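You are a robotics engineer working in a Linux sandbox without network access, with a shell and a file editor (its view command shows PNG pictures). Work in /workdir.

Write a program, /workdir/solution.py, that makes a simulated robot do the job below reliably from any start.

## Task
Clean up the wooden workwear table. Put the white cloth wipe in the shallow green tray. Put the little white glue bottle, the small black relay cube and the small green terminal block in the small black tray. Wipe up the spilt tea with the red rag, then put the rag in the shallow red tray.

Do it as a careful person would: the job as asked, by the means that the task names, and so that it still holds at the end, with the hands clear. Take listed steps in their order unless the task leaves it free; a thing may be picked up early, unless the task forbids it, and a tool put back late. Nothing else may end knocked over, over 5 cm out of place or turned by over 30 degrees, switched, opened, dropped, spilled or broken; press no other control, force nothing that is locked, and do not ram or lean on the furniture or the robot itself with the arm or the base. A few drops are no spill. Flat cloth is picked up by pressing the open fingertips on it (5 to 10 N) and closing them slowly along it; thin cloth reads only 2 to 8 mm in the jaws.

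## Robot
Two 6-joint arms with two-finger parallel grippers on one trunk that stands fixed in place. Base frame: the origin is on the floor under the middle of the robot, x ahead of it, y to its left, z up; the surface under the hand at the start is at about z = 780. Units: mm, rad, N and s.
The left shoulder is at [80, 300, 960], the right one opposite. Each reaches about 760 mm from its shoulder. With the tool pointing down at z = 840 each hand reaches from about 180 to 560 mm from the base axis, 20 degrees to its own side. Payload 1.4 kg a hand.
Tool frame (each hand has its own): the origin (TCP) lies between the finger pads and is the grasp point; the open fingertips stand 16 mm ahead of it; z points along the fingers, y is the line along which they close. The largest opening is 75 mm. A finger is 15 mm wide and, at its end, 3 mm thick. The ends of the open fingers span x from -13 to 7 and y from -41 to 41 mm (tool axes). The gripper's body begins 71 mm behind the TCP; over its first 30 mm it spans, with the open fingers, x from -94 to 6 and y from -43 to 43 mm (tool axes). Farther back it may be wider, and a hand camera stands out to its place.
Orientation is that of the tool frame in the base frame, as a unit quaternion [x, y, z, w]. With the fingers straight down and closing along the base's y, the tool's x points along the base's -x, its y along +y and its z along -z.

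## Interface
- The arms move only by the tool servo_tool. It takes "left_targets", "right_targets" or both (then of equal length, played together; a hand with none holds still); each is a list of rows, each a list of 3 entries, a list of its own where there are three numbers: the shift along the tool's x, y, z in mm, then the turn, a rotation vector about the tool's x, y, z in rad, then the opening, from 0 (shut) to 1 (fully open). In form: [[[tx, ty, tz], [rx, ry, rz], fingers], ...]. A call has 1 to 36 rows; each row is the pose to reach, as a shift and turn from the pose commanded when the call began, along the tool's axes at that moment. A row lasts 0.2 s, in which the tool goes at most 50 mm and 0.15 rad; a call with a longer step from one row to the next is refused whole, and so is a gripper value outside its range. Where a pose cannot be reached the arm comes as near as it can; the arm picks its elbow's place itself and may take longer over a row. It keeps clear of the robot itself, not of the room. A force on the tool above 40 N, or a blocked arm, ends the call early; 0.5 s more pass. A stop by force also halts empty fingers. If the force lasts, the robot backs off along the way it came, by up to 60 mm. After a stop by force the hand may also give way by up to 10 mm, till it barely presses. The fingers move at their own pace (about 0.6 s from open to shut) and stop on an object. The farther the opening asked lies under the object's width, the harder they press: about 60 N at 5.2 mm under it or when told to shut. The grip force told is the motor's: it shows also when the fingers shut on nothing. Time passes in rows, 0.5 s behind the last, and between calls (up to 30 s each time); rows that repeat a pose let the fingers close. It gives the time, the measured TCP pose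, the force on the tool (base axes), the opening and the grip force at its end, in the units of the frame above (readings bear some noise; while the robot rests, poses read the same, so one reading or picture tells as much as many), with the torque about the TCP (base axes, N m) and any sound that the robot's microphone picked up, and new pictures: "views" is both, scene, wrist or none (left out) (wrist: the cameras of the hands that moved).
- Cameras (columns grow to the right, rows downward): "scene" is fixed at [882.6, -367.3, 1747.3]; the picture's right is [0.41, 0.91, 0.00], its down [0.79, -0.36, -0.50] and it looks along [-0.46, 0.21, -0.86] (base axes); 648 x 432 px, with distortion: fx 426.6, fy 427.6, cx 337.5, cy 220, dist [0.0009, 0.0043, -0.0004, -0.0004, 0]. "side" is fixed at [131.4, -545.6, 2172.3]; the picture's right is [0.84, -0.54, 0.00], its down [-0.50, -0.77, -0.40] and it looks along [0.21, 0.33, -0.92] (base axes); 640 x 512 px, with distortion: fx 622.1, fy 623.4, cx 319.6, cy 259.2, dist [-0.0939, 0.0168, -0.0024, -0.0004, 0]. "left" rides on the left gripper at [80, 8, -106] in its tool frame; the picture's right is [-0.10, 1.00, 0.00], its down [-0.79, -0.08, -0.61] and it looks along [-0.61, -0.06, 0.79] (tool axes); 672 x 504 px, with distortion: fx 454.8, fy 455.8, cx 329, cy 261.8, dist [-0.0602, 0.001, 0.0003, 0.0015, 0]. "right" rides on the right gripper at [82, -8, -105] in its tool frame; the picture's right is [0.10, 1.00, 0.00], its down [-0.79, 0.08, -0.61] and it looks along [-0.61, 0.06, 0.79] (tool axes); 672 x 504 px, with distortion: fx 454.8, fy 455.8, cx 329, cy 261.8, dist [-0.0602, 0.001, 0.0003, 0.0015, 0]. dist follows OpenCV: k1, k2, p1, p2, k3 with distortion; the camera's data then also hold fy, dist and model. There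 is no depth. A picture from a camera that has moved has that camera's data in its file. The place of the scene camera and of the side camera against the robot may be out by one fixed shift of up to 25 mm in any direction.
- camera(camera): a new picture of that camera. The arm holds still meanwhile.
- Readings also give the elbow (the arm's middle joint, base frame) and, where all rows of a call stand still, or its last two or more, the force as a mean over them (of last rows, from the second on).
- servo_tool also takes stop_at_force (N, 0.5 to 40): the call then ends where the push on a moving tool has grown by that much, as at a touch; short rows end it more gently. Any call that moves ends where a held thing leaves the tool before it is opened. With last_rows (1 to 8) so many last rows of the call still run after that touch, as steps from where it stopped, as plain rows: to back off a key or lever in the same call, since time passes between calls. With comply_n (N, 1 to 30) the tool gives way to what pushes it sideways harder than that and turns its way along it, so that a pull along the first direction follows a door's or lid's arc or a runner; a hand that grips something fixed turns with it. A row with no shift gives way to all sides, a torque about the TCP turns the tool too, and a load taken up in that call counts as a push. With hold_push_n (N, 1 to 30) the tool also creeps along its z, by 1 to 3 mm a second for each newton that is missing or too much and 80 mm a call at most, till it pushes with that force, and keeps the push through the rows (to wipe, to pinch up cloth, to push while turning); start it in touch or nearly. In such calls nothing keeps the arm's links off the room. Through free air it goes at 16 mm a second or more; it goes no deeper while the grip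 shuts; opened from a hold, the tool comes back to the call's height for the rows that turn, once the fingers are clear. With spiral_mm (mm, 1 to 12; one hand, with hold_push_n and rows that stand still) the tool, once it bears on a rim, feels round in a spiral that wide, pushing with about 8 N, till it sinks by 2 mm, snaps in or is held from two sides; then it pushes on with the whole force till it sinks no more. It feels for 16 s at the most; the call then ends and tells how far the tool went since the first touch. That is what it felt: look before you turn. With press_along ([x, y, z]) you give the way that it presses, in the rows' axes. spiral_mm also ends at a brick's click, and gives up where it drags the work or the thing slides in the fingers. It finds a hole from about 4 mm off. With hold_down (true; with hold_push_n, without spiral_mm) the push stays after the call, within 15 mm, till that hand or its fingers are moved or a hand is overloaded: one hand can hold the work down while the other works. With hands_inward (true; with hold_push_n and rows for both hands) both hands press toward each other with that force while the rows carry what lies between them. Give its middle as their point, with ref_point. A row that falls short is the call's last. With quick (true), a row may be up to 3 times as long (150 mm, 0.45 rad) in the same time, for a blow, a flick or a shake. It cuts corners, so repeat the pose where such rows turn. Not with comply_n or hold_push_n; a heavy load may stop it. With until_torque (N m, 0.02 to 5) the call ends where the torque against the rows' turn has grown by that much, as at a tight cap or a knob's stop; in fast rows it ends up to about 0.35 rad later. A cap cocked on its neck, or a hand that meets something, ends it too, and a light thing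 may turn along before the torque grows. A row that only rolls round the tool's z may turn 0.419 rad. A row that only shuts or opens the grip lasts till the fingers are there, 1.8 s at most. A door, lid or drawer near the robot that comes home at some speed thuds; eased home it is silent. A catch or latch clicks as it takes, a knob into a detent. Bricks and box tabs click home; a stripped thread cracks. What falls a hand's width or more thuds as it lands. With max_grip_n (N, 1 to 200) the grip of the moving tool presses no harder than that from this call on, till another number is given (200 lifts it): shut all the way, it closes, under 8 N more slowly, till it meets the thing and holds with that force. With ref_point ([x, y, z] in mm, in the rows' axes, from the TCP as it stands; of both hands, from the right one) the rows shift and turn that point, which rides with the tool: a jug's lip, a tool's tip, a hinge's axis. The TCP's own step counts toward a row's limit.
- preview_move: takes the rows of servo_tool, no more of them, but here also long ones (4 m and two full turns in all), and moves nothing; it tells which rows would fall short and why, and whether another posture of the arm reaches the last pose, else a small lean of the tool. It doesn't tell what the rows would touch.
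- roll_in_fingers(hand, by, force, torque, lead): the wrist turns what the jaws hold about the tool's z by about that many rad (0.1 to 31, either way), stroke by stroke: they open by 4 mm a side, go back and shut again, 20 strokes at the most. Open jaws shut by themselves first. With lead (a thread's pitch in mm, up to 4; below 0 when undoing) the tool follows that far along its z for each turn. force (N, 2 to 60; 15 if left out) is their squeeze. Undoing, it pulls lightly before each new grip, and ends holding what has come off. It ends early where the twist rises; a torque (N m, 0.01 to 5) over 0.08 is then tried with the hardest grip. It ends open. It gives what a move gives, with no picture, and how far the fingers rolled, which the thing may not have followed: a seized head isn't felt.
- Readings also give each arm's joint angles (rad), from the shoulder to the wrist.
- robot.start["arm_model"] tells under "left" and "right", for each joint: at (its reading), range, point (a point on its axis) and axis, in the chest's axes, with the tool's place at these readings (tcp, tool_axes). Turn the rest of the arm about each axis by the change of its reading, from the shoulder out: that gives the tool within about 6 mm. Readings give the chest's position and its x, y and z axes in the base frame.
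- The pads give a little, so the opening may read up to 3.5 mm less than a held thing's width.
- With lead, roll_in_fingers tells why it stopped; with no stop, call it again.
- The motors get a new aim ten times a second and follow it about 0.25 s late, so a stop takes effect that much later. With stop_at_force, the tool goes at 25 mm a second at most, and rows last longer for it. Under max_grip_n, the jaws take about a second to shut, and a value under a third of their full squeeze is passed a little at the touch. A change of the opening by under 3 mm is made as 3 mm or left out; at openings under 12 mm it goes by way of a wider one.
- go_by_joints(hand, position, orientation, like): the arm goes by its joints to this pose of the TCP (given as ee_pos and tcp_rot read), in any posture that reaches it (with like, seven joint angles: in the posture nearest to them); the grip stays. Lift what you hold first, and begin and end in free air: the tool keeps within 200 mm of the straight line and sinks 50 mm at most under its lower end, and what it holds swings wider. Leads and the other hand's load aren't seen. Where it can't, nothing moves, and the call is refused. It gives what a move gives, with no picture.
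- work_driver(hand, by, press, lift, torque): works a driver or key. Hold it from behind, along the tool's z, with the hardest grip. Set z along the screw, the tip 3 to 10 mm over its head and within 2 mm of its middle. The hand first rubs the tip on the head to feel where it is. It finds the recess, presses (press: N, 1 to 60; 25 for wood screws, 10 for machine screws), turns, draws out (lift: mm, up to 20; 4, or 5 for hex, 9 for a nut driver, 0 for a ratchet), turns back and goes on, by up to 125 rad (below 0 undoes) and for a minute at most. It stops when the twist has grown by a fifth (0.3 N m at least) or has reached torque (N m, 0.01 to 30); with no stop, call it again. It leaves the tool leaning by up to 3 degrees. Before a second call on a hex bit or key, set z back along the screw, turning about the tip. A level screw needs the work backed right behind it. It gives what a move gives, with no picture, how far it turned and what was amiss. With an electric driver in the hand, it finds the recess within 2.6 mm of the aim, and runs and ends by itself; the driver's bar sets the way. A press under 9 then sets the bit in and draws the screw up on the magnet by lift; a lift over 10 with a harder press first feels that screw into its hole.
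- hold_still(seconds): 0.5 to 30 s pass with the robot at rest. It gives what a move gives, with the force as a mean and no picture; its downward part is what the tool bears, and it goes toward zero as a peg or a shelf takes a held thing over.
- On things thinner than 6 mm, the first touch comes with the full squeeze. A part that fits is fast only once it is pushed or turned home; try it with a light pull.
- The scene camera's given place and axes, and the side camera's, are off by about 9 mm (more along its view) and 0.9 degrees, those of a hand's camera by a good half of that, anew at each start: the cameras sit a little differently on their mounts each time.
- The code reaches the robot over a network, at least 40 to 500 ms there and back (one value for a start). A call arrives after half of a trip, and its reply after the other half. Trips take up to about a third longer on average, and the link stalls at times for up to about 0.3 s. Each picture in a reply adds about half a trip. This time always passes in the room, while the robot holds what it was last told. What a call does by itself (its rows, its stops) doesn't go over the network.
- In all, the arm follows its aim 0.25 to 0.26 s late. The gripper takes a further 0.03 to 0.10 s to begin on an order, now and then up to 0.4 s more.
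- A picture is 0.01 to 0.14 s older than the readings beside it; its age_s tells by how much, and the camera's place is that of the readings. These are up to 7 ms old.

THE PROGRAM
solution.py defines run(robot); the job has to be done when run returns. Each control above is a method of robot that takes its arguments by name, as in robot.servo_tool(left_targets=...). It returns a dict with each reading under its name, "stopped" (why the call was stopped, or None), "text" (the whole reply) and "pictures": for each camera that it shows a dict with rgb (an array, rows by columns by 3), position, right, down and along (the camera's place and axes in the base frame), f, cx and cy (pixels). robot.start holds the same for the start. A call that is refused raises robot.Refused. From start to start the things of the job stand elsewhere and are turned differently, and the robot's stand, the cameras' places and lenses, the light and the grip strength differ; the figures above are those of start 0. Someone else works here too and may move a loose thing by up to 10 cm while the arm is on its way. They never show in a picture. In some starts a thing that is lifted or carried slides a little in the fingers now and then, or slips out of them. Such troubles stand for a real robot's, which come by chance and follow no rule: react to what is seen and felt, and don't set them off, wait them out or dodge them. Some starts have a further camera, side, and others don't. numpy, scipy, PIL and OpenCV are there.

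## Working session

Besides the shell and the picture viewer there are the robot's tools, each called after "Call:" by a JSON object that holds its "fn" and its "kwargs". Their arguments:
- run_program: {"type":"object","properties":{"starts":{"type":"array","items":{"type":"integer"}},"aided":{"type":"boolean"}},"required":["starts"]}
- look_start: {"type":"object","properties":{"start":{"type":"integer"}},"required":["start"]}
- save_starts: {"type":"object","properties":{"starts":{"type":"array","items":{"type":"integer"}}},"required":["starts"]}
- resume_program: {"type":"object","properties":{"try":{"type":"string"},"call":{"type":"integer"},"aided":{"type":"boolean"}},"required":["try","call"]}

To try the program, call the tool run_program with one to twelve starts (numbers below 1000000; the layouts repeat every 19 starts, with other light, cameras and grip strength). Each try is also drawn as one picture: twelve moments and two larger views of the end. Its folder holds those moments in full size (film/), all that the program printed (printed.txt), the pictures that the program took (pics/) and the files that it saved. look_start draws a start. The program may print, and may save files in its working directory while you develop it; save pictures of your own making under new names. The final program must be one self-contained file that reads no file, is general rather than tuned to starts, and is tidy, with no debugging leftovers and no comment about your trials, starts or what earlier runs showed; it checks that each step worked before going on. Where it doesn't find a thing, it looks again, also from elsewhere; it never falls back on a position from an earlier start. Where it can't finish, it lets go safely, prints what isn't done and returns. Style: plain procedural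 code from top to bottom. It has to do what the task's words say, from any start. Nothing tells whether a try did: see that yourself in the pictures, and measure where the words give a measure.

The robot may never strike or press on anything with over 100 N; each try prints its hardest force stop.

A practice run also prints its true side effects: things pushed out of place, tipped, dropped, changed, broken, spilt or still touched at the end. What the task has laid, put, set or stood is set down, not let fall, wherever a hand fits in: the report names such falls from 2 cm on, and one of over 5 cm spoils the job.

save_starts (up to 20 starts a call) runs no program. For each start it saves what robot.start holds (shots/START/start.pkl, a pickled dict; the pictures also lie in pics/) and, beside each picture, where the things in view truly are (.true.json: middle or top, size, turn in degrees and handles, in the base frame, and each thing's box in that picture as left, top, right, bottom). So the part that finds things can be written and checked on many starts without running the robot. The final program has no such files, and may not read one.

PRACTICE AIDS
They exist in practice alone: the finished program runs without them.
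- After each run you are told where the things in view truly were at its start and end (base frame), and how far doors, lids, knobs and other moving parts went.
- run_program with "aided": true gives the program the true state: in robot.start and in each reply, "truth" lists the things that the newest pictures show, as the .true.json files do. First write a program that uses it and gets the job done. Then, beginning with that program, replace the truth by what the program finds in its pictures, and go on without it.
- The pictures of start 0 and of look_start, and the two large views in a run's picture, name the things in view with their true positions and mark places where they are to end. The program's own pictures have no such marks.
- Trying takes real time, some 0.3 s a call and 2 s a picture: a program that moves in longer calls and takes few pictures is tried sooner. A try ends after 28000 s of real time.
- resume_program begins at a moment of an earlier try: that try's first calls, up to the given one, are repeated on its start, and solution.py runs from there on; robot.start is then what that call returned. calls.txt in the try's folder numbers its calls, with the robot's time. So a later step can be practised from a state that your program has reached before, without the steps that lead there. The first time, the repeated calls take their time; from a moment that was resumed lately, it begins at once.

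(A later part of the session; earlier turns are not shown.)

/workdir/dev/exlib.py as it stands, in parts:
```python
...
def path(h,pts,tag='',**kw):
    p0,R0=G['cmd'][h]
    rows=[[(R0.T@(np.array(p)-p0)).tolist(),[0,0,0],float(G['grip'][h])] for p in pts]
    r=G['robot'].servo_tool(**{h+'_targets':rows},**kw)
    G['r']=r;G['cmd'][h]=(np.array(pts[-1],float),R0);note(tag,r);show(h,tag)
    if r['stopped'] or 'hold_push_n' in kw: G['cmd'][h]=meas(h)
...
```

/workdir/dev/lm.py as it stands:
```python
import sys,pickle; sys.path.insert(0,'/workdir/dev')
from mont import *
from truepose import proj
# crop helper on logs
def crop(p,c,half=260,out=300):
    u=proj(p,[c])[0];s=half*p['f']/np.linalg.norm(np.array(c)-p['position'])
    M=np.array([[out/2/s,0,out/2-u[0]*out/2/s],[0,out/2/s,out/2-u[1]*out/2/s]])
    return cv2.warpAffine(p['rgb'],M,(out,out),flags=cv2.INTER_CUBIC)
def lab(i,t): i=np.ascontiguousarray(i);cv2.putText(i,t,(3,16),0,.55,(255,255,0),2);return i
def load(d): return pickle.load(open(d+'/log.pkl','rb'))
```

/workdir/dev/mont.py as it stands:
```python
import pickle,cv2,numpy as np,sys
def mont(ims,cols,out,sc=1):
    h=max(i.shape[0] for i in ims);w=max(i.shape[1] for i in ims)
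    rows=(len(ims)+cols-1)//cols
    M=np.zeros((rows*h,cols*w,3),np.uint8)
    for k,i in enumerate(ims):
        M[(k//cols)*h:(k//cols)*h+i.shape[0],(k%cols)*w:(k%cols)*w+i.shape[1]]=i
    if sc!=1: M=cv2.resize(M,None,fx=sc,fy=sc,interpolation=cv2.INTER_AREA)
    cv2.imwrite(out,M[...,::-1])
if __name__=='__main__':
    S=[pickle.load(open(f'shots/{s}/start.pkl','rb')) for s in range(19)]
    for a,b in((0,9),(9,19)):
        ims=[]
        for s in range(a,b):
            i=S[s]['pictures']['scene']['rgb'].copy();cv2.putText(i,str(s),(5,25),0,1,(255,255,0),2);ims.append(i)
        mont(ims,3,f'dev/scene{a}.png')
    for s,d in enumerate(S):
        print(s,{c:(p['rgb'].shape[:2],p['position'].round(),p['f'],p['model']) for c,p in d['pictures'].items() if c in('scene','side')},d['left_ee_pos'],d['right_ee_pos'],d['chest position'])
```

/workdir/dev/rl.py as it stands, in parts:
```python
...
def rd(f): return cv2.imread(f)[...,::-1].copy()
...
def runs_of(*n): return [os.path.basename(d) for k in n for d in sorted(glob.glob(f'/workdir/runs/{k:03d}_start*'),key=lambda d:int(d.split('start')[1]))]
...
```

View /workdir/dev/m.png

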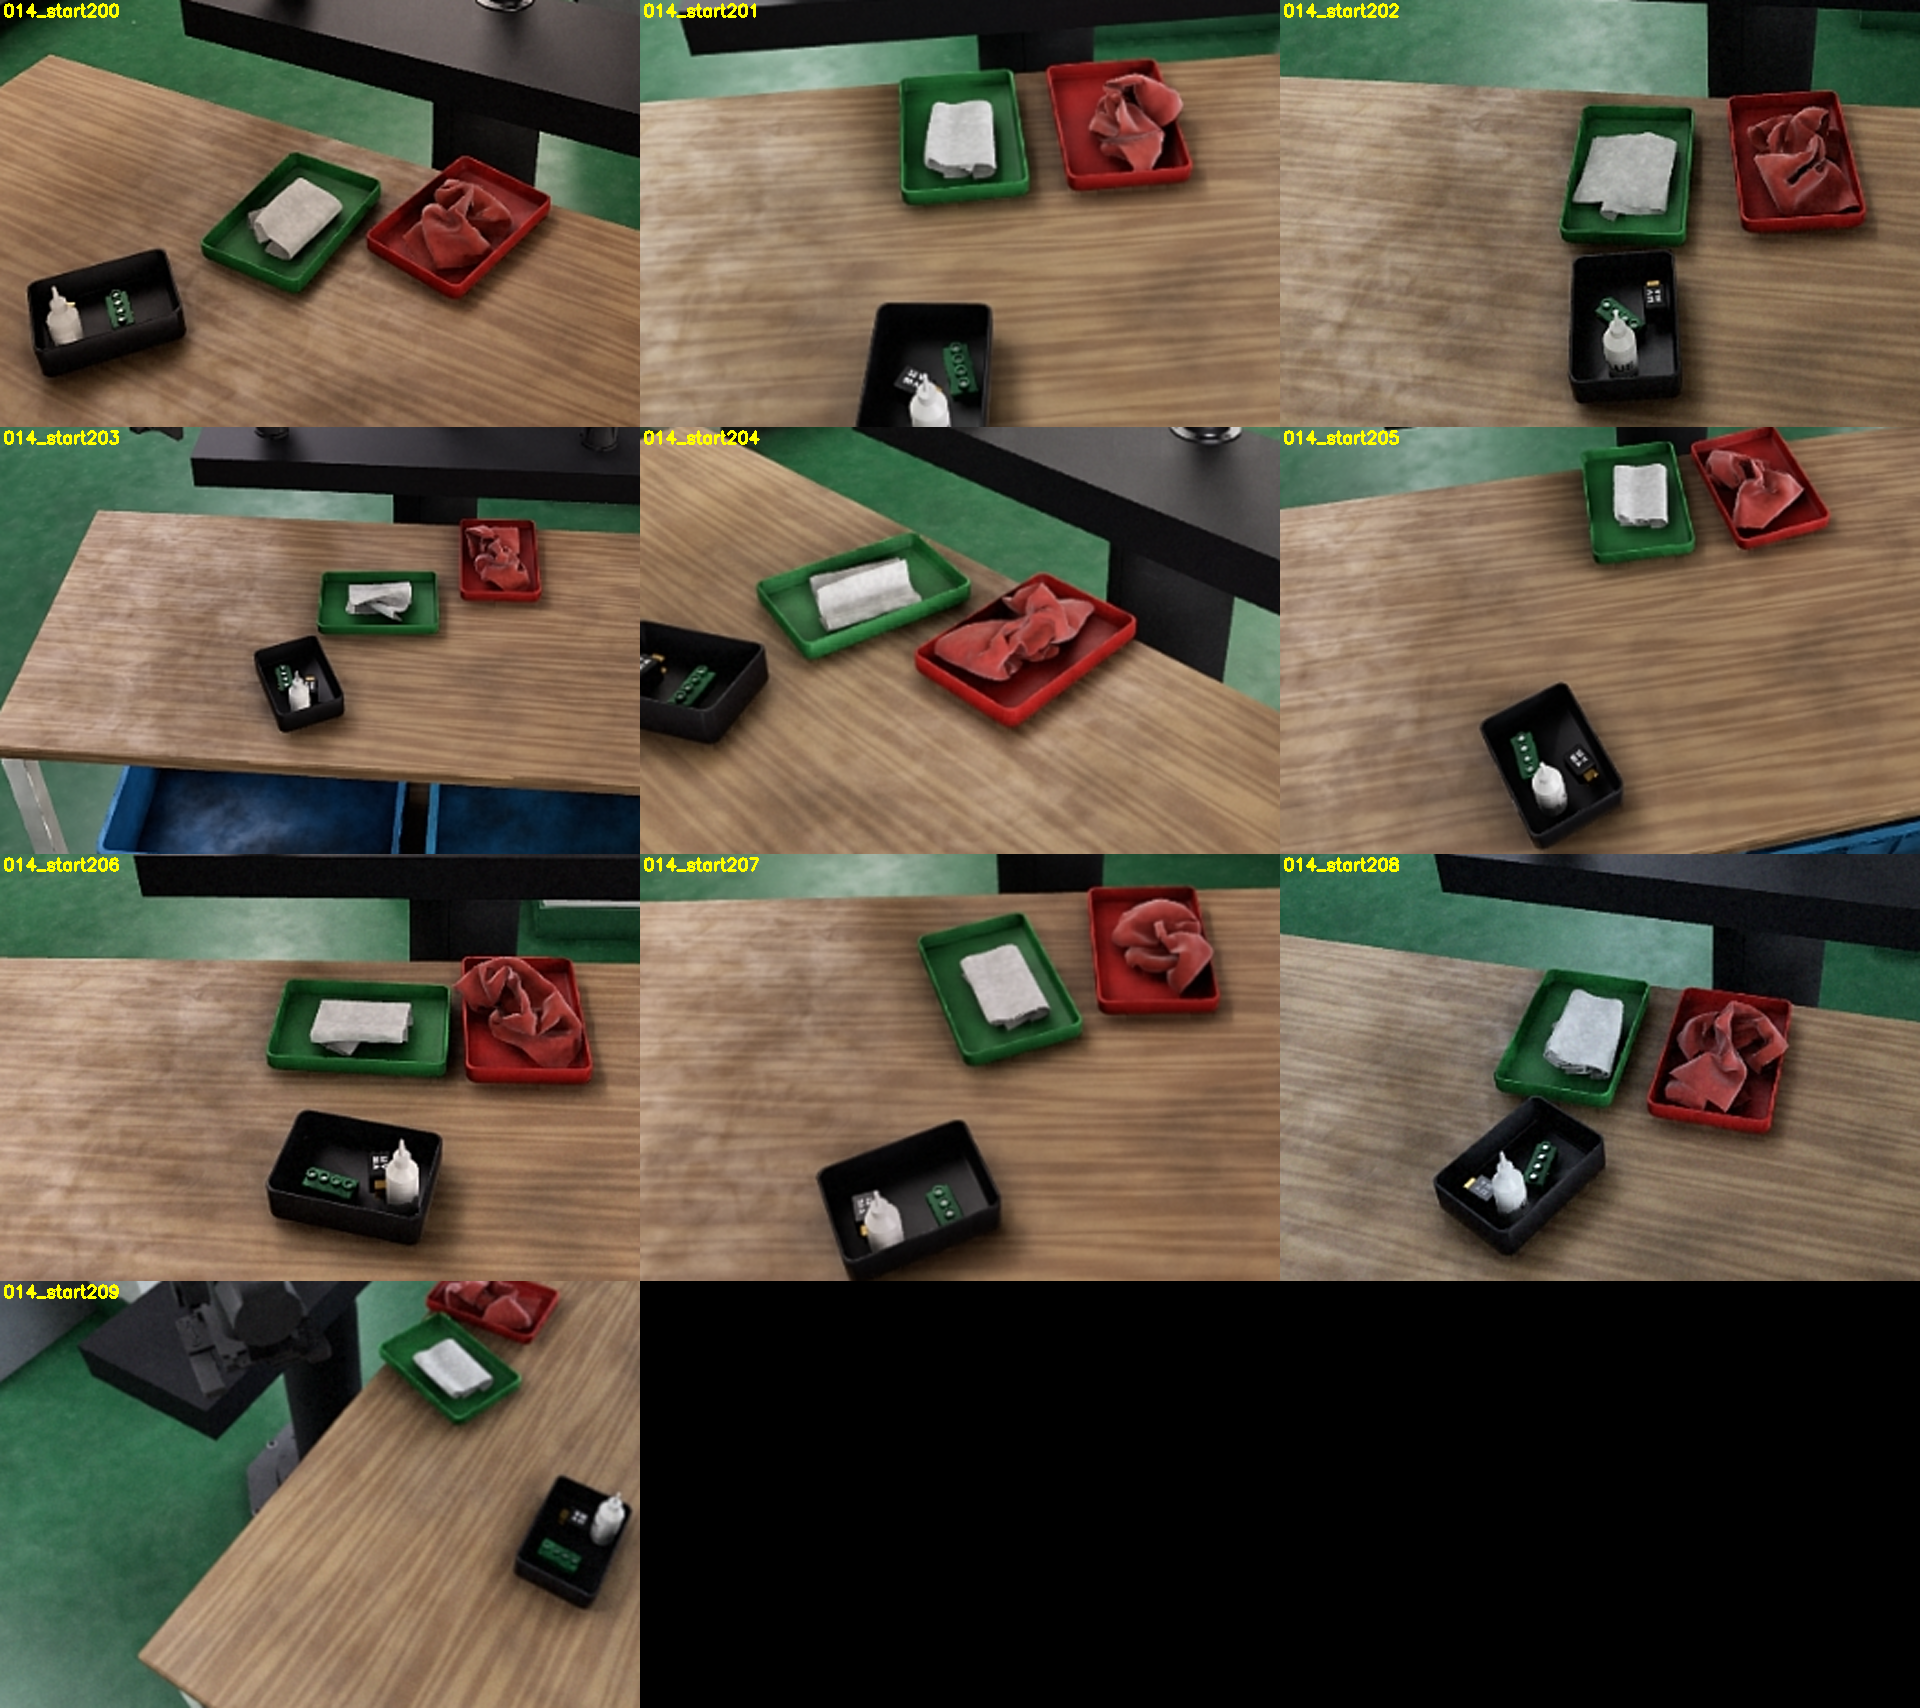

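```bash
cd /workdir/dev; ls ../runs/014_start200/pics | head -20; ls ../runs/014_start200/pics | tail -22; cat > teav.py <<'E'
# teav.py N : tea spot before / after, from the scene camera, and the last right-hand picture
import rl,sys,numpy as np,cv2,glob,os,json
from mont import mont
from lm import lab
ims=[]
key=lambda f:int(os.path.basename(f).split('_')[0])
for run in rl.runs_of(*map(int,sys.argv[1:])):
    F=sorted(glob.glob(f'/workdir/runs/{run}/pics/*scene.png'),key=key)
    R=sorted(glob.glob(f'/workdir/runs/{run}/pics/*right.png'),key=key)
    for f,t in ((F[0],'first'),(F[-1],'last'),(R[-1],'hand')):
        ims.append(lab(cv2.resize(rl.rd(f),(640,427),interpolation=cv2.INTER_CUBIC),run+' '+t))
mont(ims[:15],3,'/workdir/dev/m1.png',1.0)
if ims[15:]: mont(ims[15:],3,'/workdir/dev/m2.png',1.0)
E
python3 teav.py 14
```

```text
000_left.json
000_left.png
000_right.json
000_right.png
000_scene.json
000_scene.png
000_side.json
000_side.png
004_scene.json
004_scene.png
006_right.json
006_right.png
009_right.json
009_right.png
011_scene.json
011_scene.png
016_right.json
016_right.png
029_scene.json
029_scene.png
139_right.json
139_right.png
152_right.json
152_right.png
154_scene.json
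154_scene.png
155_scene.json
155_scene.png
158_left.json
158_left.png
184_scene.json
184_scene.png
186_right.json
186_right.png
188_scene.json
188_scene.png
190_scene.json
190_scene.png
197_scene.json
197_scene.png
198_side.json
198_side.png
```

View /workdir/dev/m1.png

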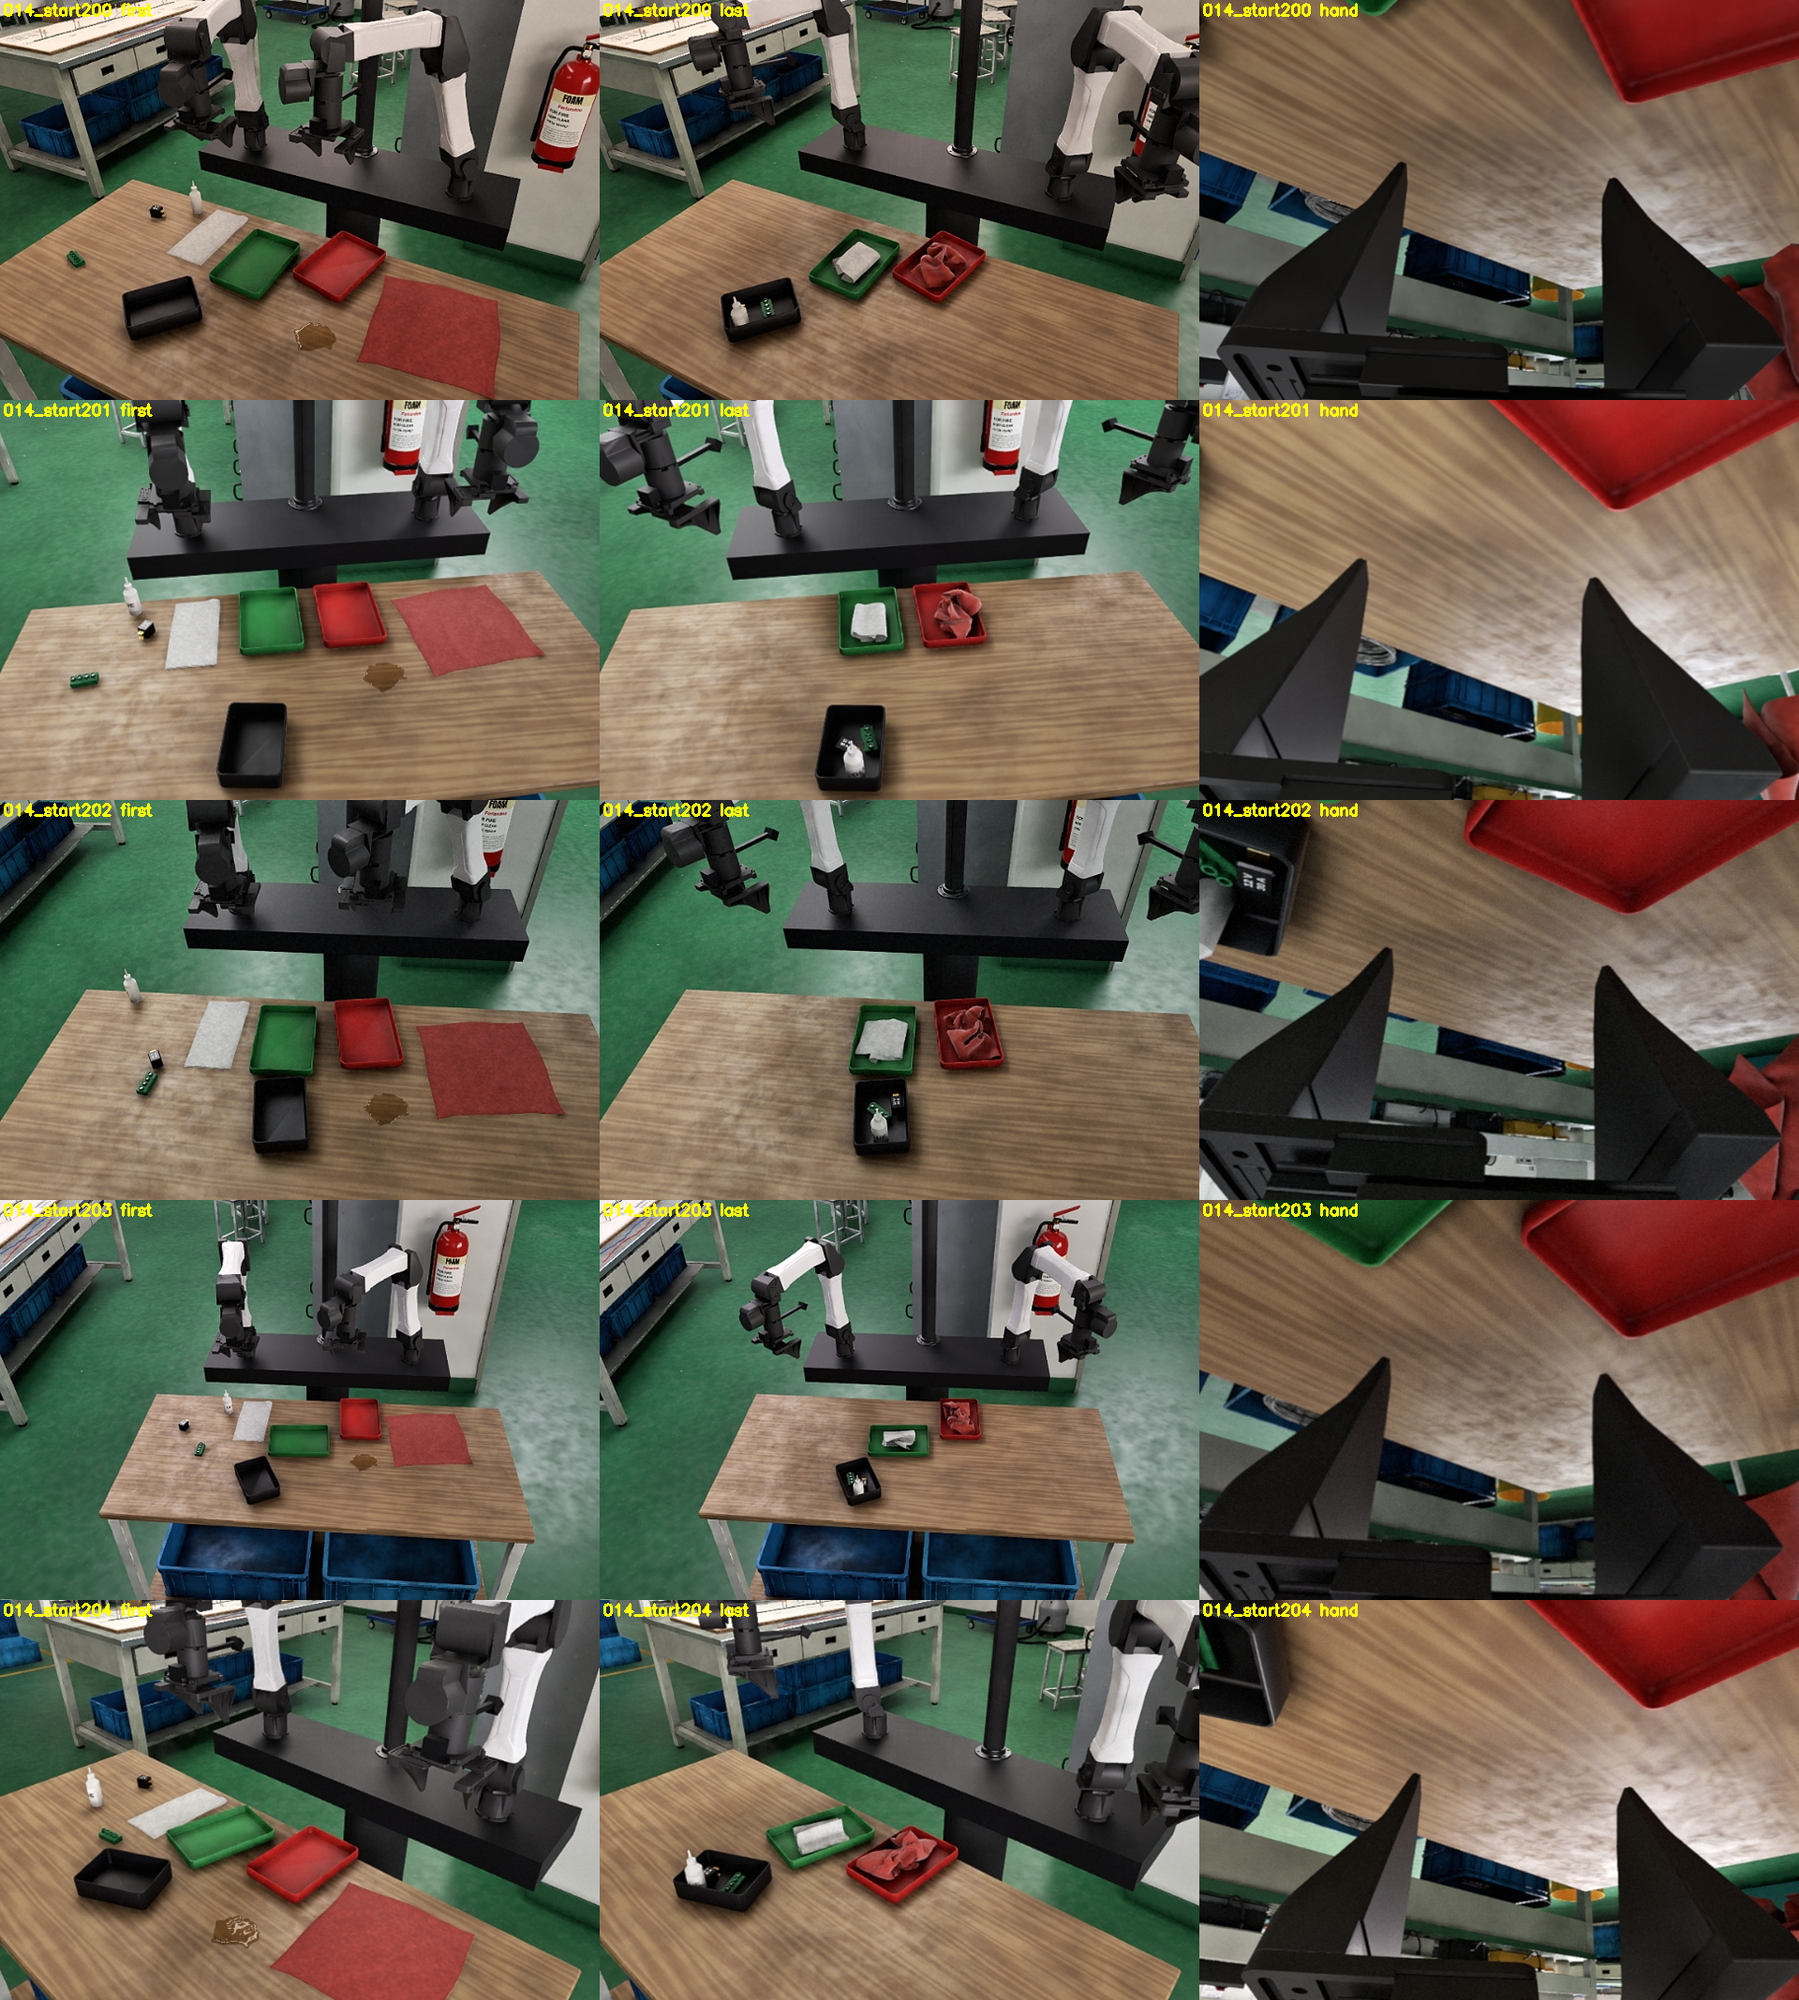

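View /workdir/dev/m2.png

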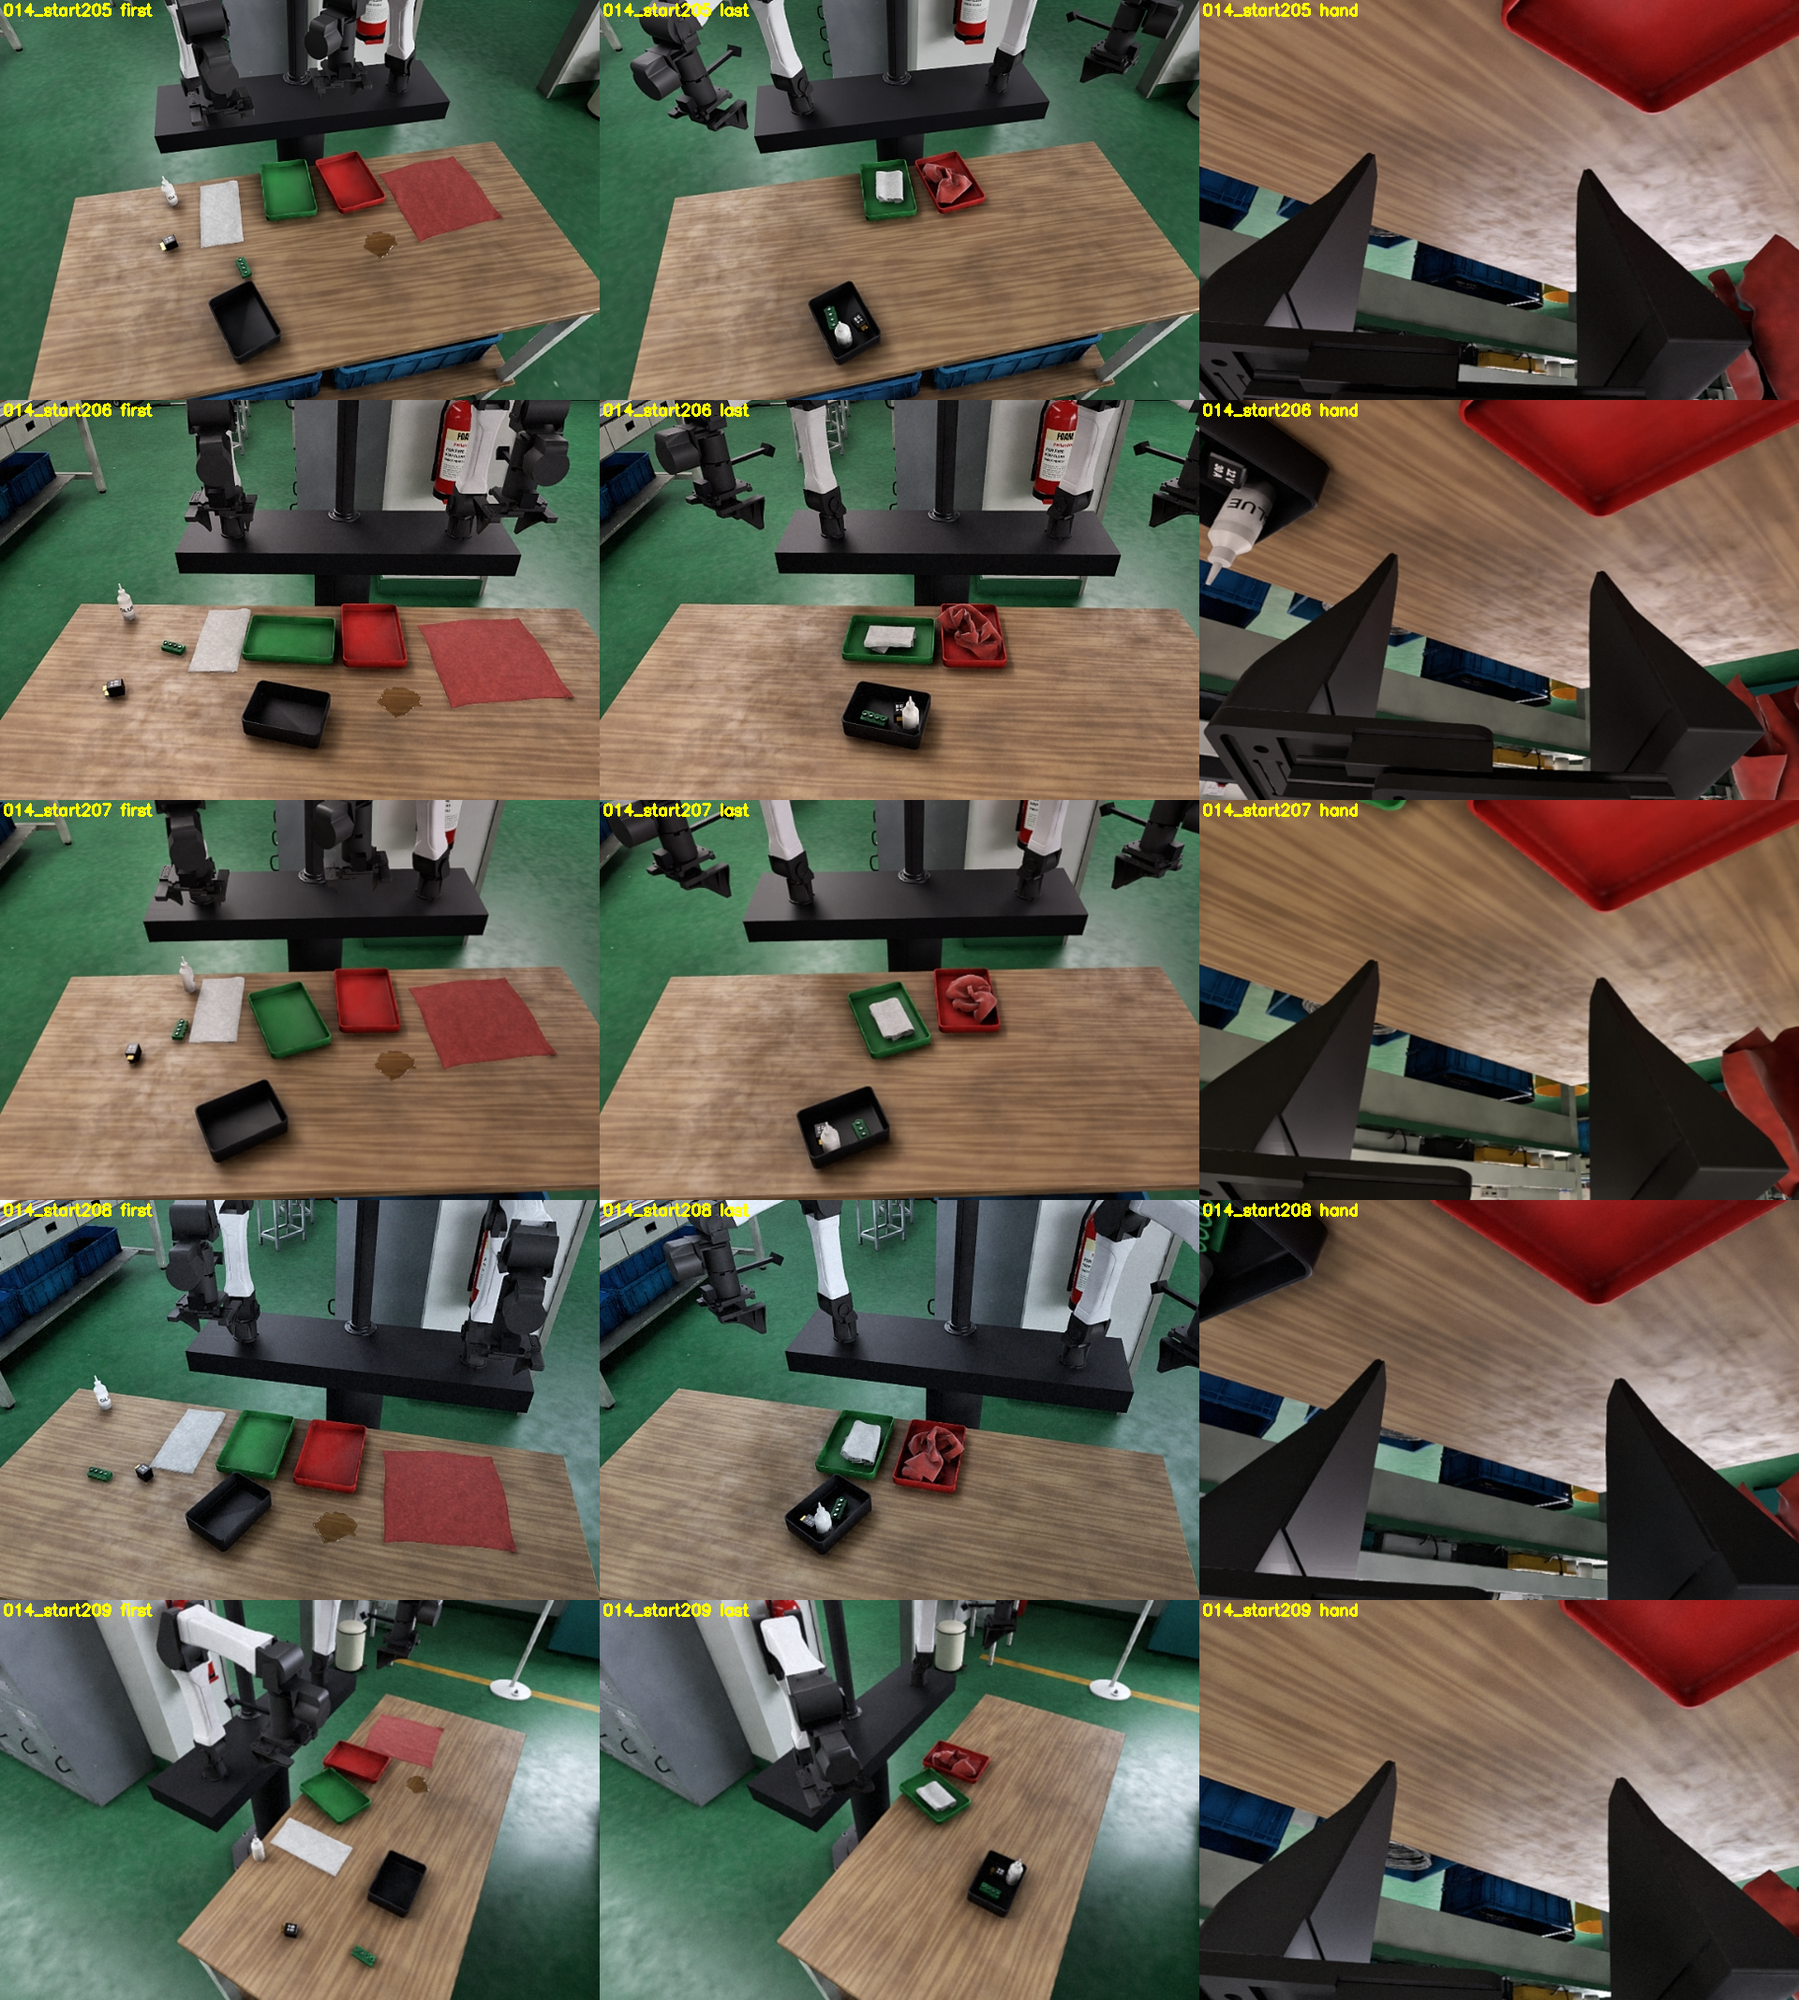

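```bash
cd /workdir/dev; sed -n 95,150p ../runs/014_start206/calls.txt | cut -c1-220; ls ../runs/014_start206/pics | grep png | tr '\n' ' '
```

```text
95 178.9 s camera
96 183.1 s servo_tool
97 183.4 s camera
98 183.8 s camera
99 186.4 s servo_tool
100 186.6 s camera
101 195.5 s servo_tool
102 195.7 s camera
103 197.7 s servo_tool
104 197.9 s camera
105 200.4 s servo_tool
106 201.3 s servo_tool
107 202.2 s servo_tool
108 203.2 s servo_tool
109 205.4 s servo_tool
110 205.6 s camera
111 210.1 s servo_tool
112 210.3 s camera
113 219.3 s servo_tool
114 219.5 s camera
115 221.7 s servo_tool
116 221.9 s camera
117 224.4 s servo_tool
118 225.3 s servo_tool
119 226.3 s servo_tool
120 227.2 s servo_tool
121 230.7 s servo_tool
122 232.2 s servo_tool
123 233.9 s servo_tool
124 235.0 s servo_tool
125 235.2 s camera
126 239.2 s servo_tool
127 240.3 s servo_tool
128 240.5 s camera
129 241.0 s camera
130 242.3 s servo_tool
131 243.4 s servo_tool
132 244.6 s servo_tool
133 246.4 s servo_tool
134 247.5 s servo_tool
135 248.6 s servo_tool
136 249.7 s servo_tool
137 250.8 s servo_tool
138 252.0 s servo_tool
139 252.9 s servo_tool
140 255.0 s servo_tool
141 257.8 s servo_tool
142 260.9 s servo_tool
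143 261.2 s camera
144 265.4 s servo_tool
145 265.6 s camera
146 266.2 s camera
147 269.2 s servo_tool
148 271.0 s servo_tool
149 271.2 s camera
150 273.3 s servo_tool
000_left.png 000_right.png 000_scene.png 000_side.png 004_scene.png 006_right.png 009_right.png 011_scene.png 016_right.png 029_scene.png 031_scene.png 040_scene.png 041_side.png 042_scene.png 044_right.png 047_right.png 049_right.png 055_scene.png 059_scene.png 060_right.png 078_right.png 079_scene.png 081_right.png 084_right.png 086_right.png 093_scene.png 096_scene.png 097_right.png 114_right.png 116_scene.png 117_scene.png 119_right.png 122_right.png 124_right.png 130_scene.png 132_right.png 135_right.png 137_right.png 147_scene.png 150_scene.png 151_right.png 166_right.png 168_scene.png 169_scene.png 172_left.png 198_scene.png 200_right.png 202_scene.png 204_scene.png 210_scene.png 211_side.png 
```

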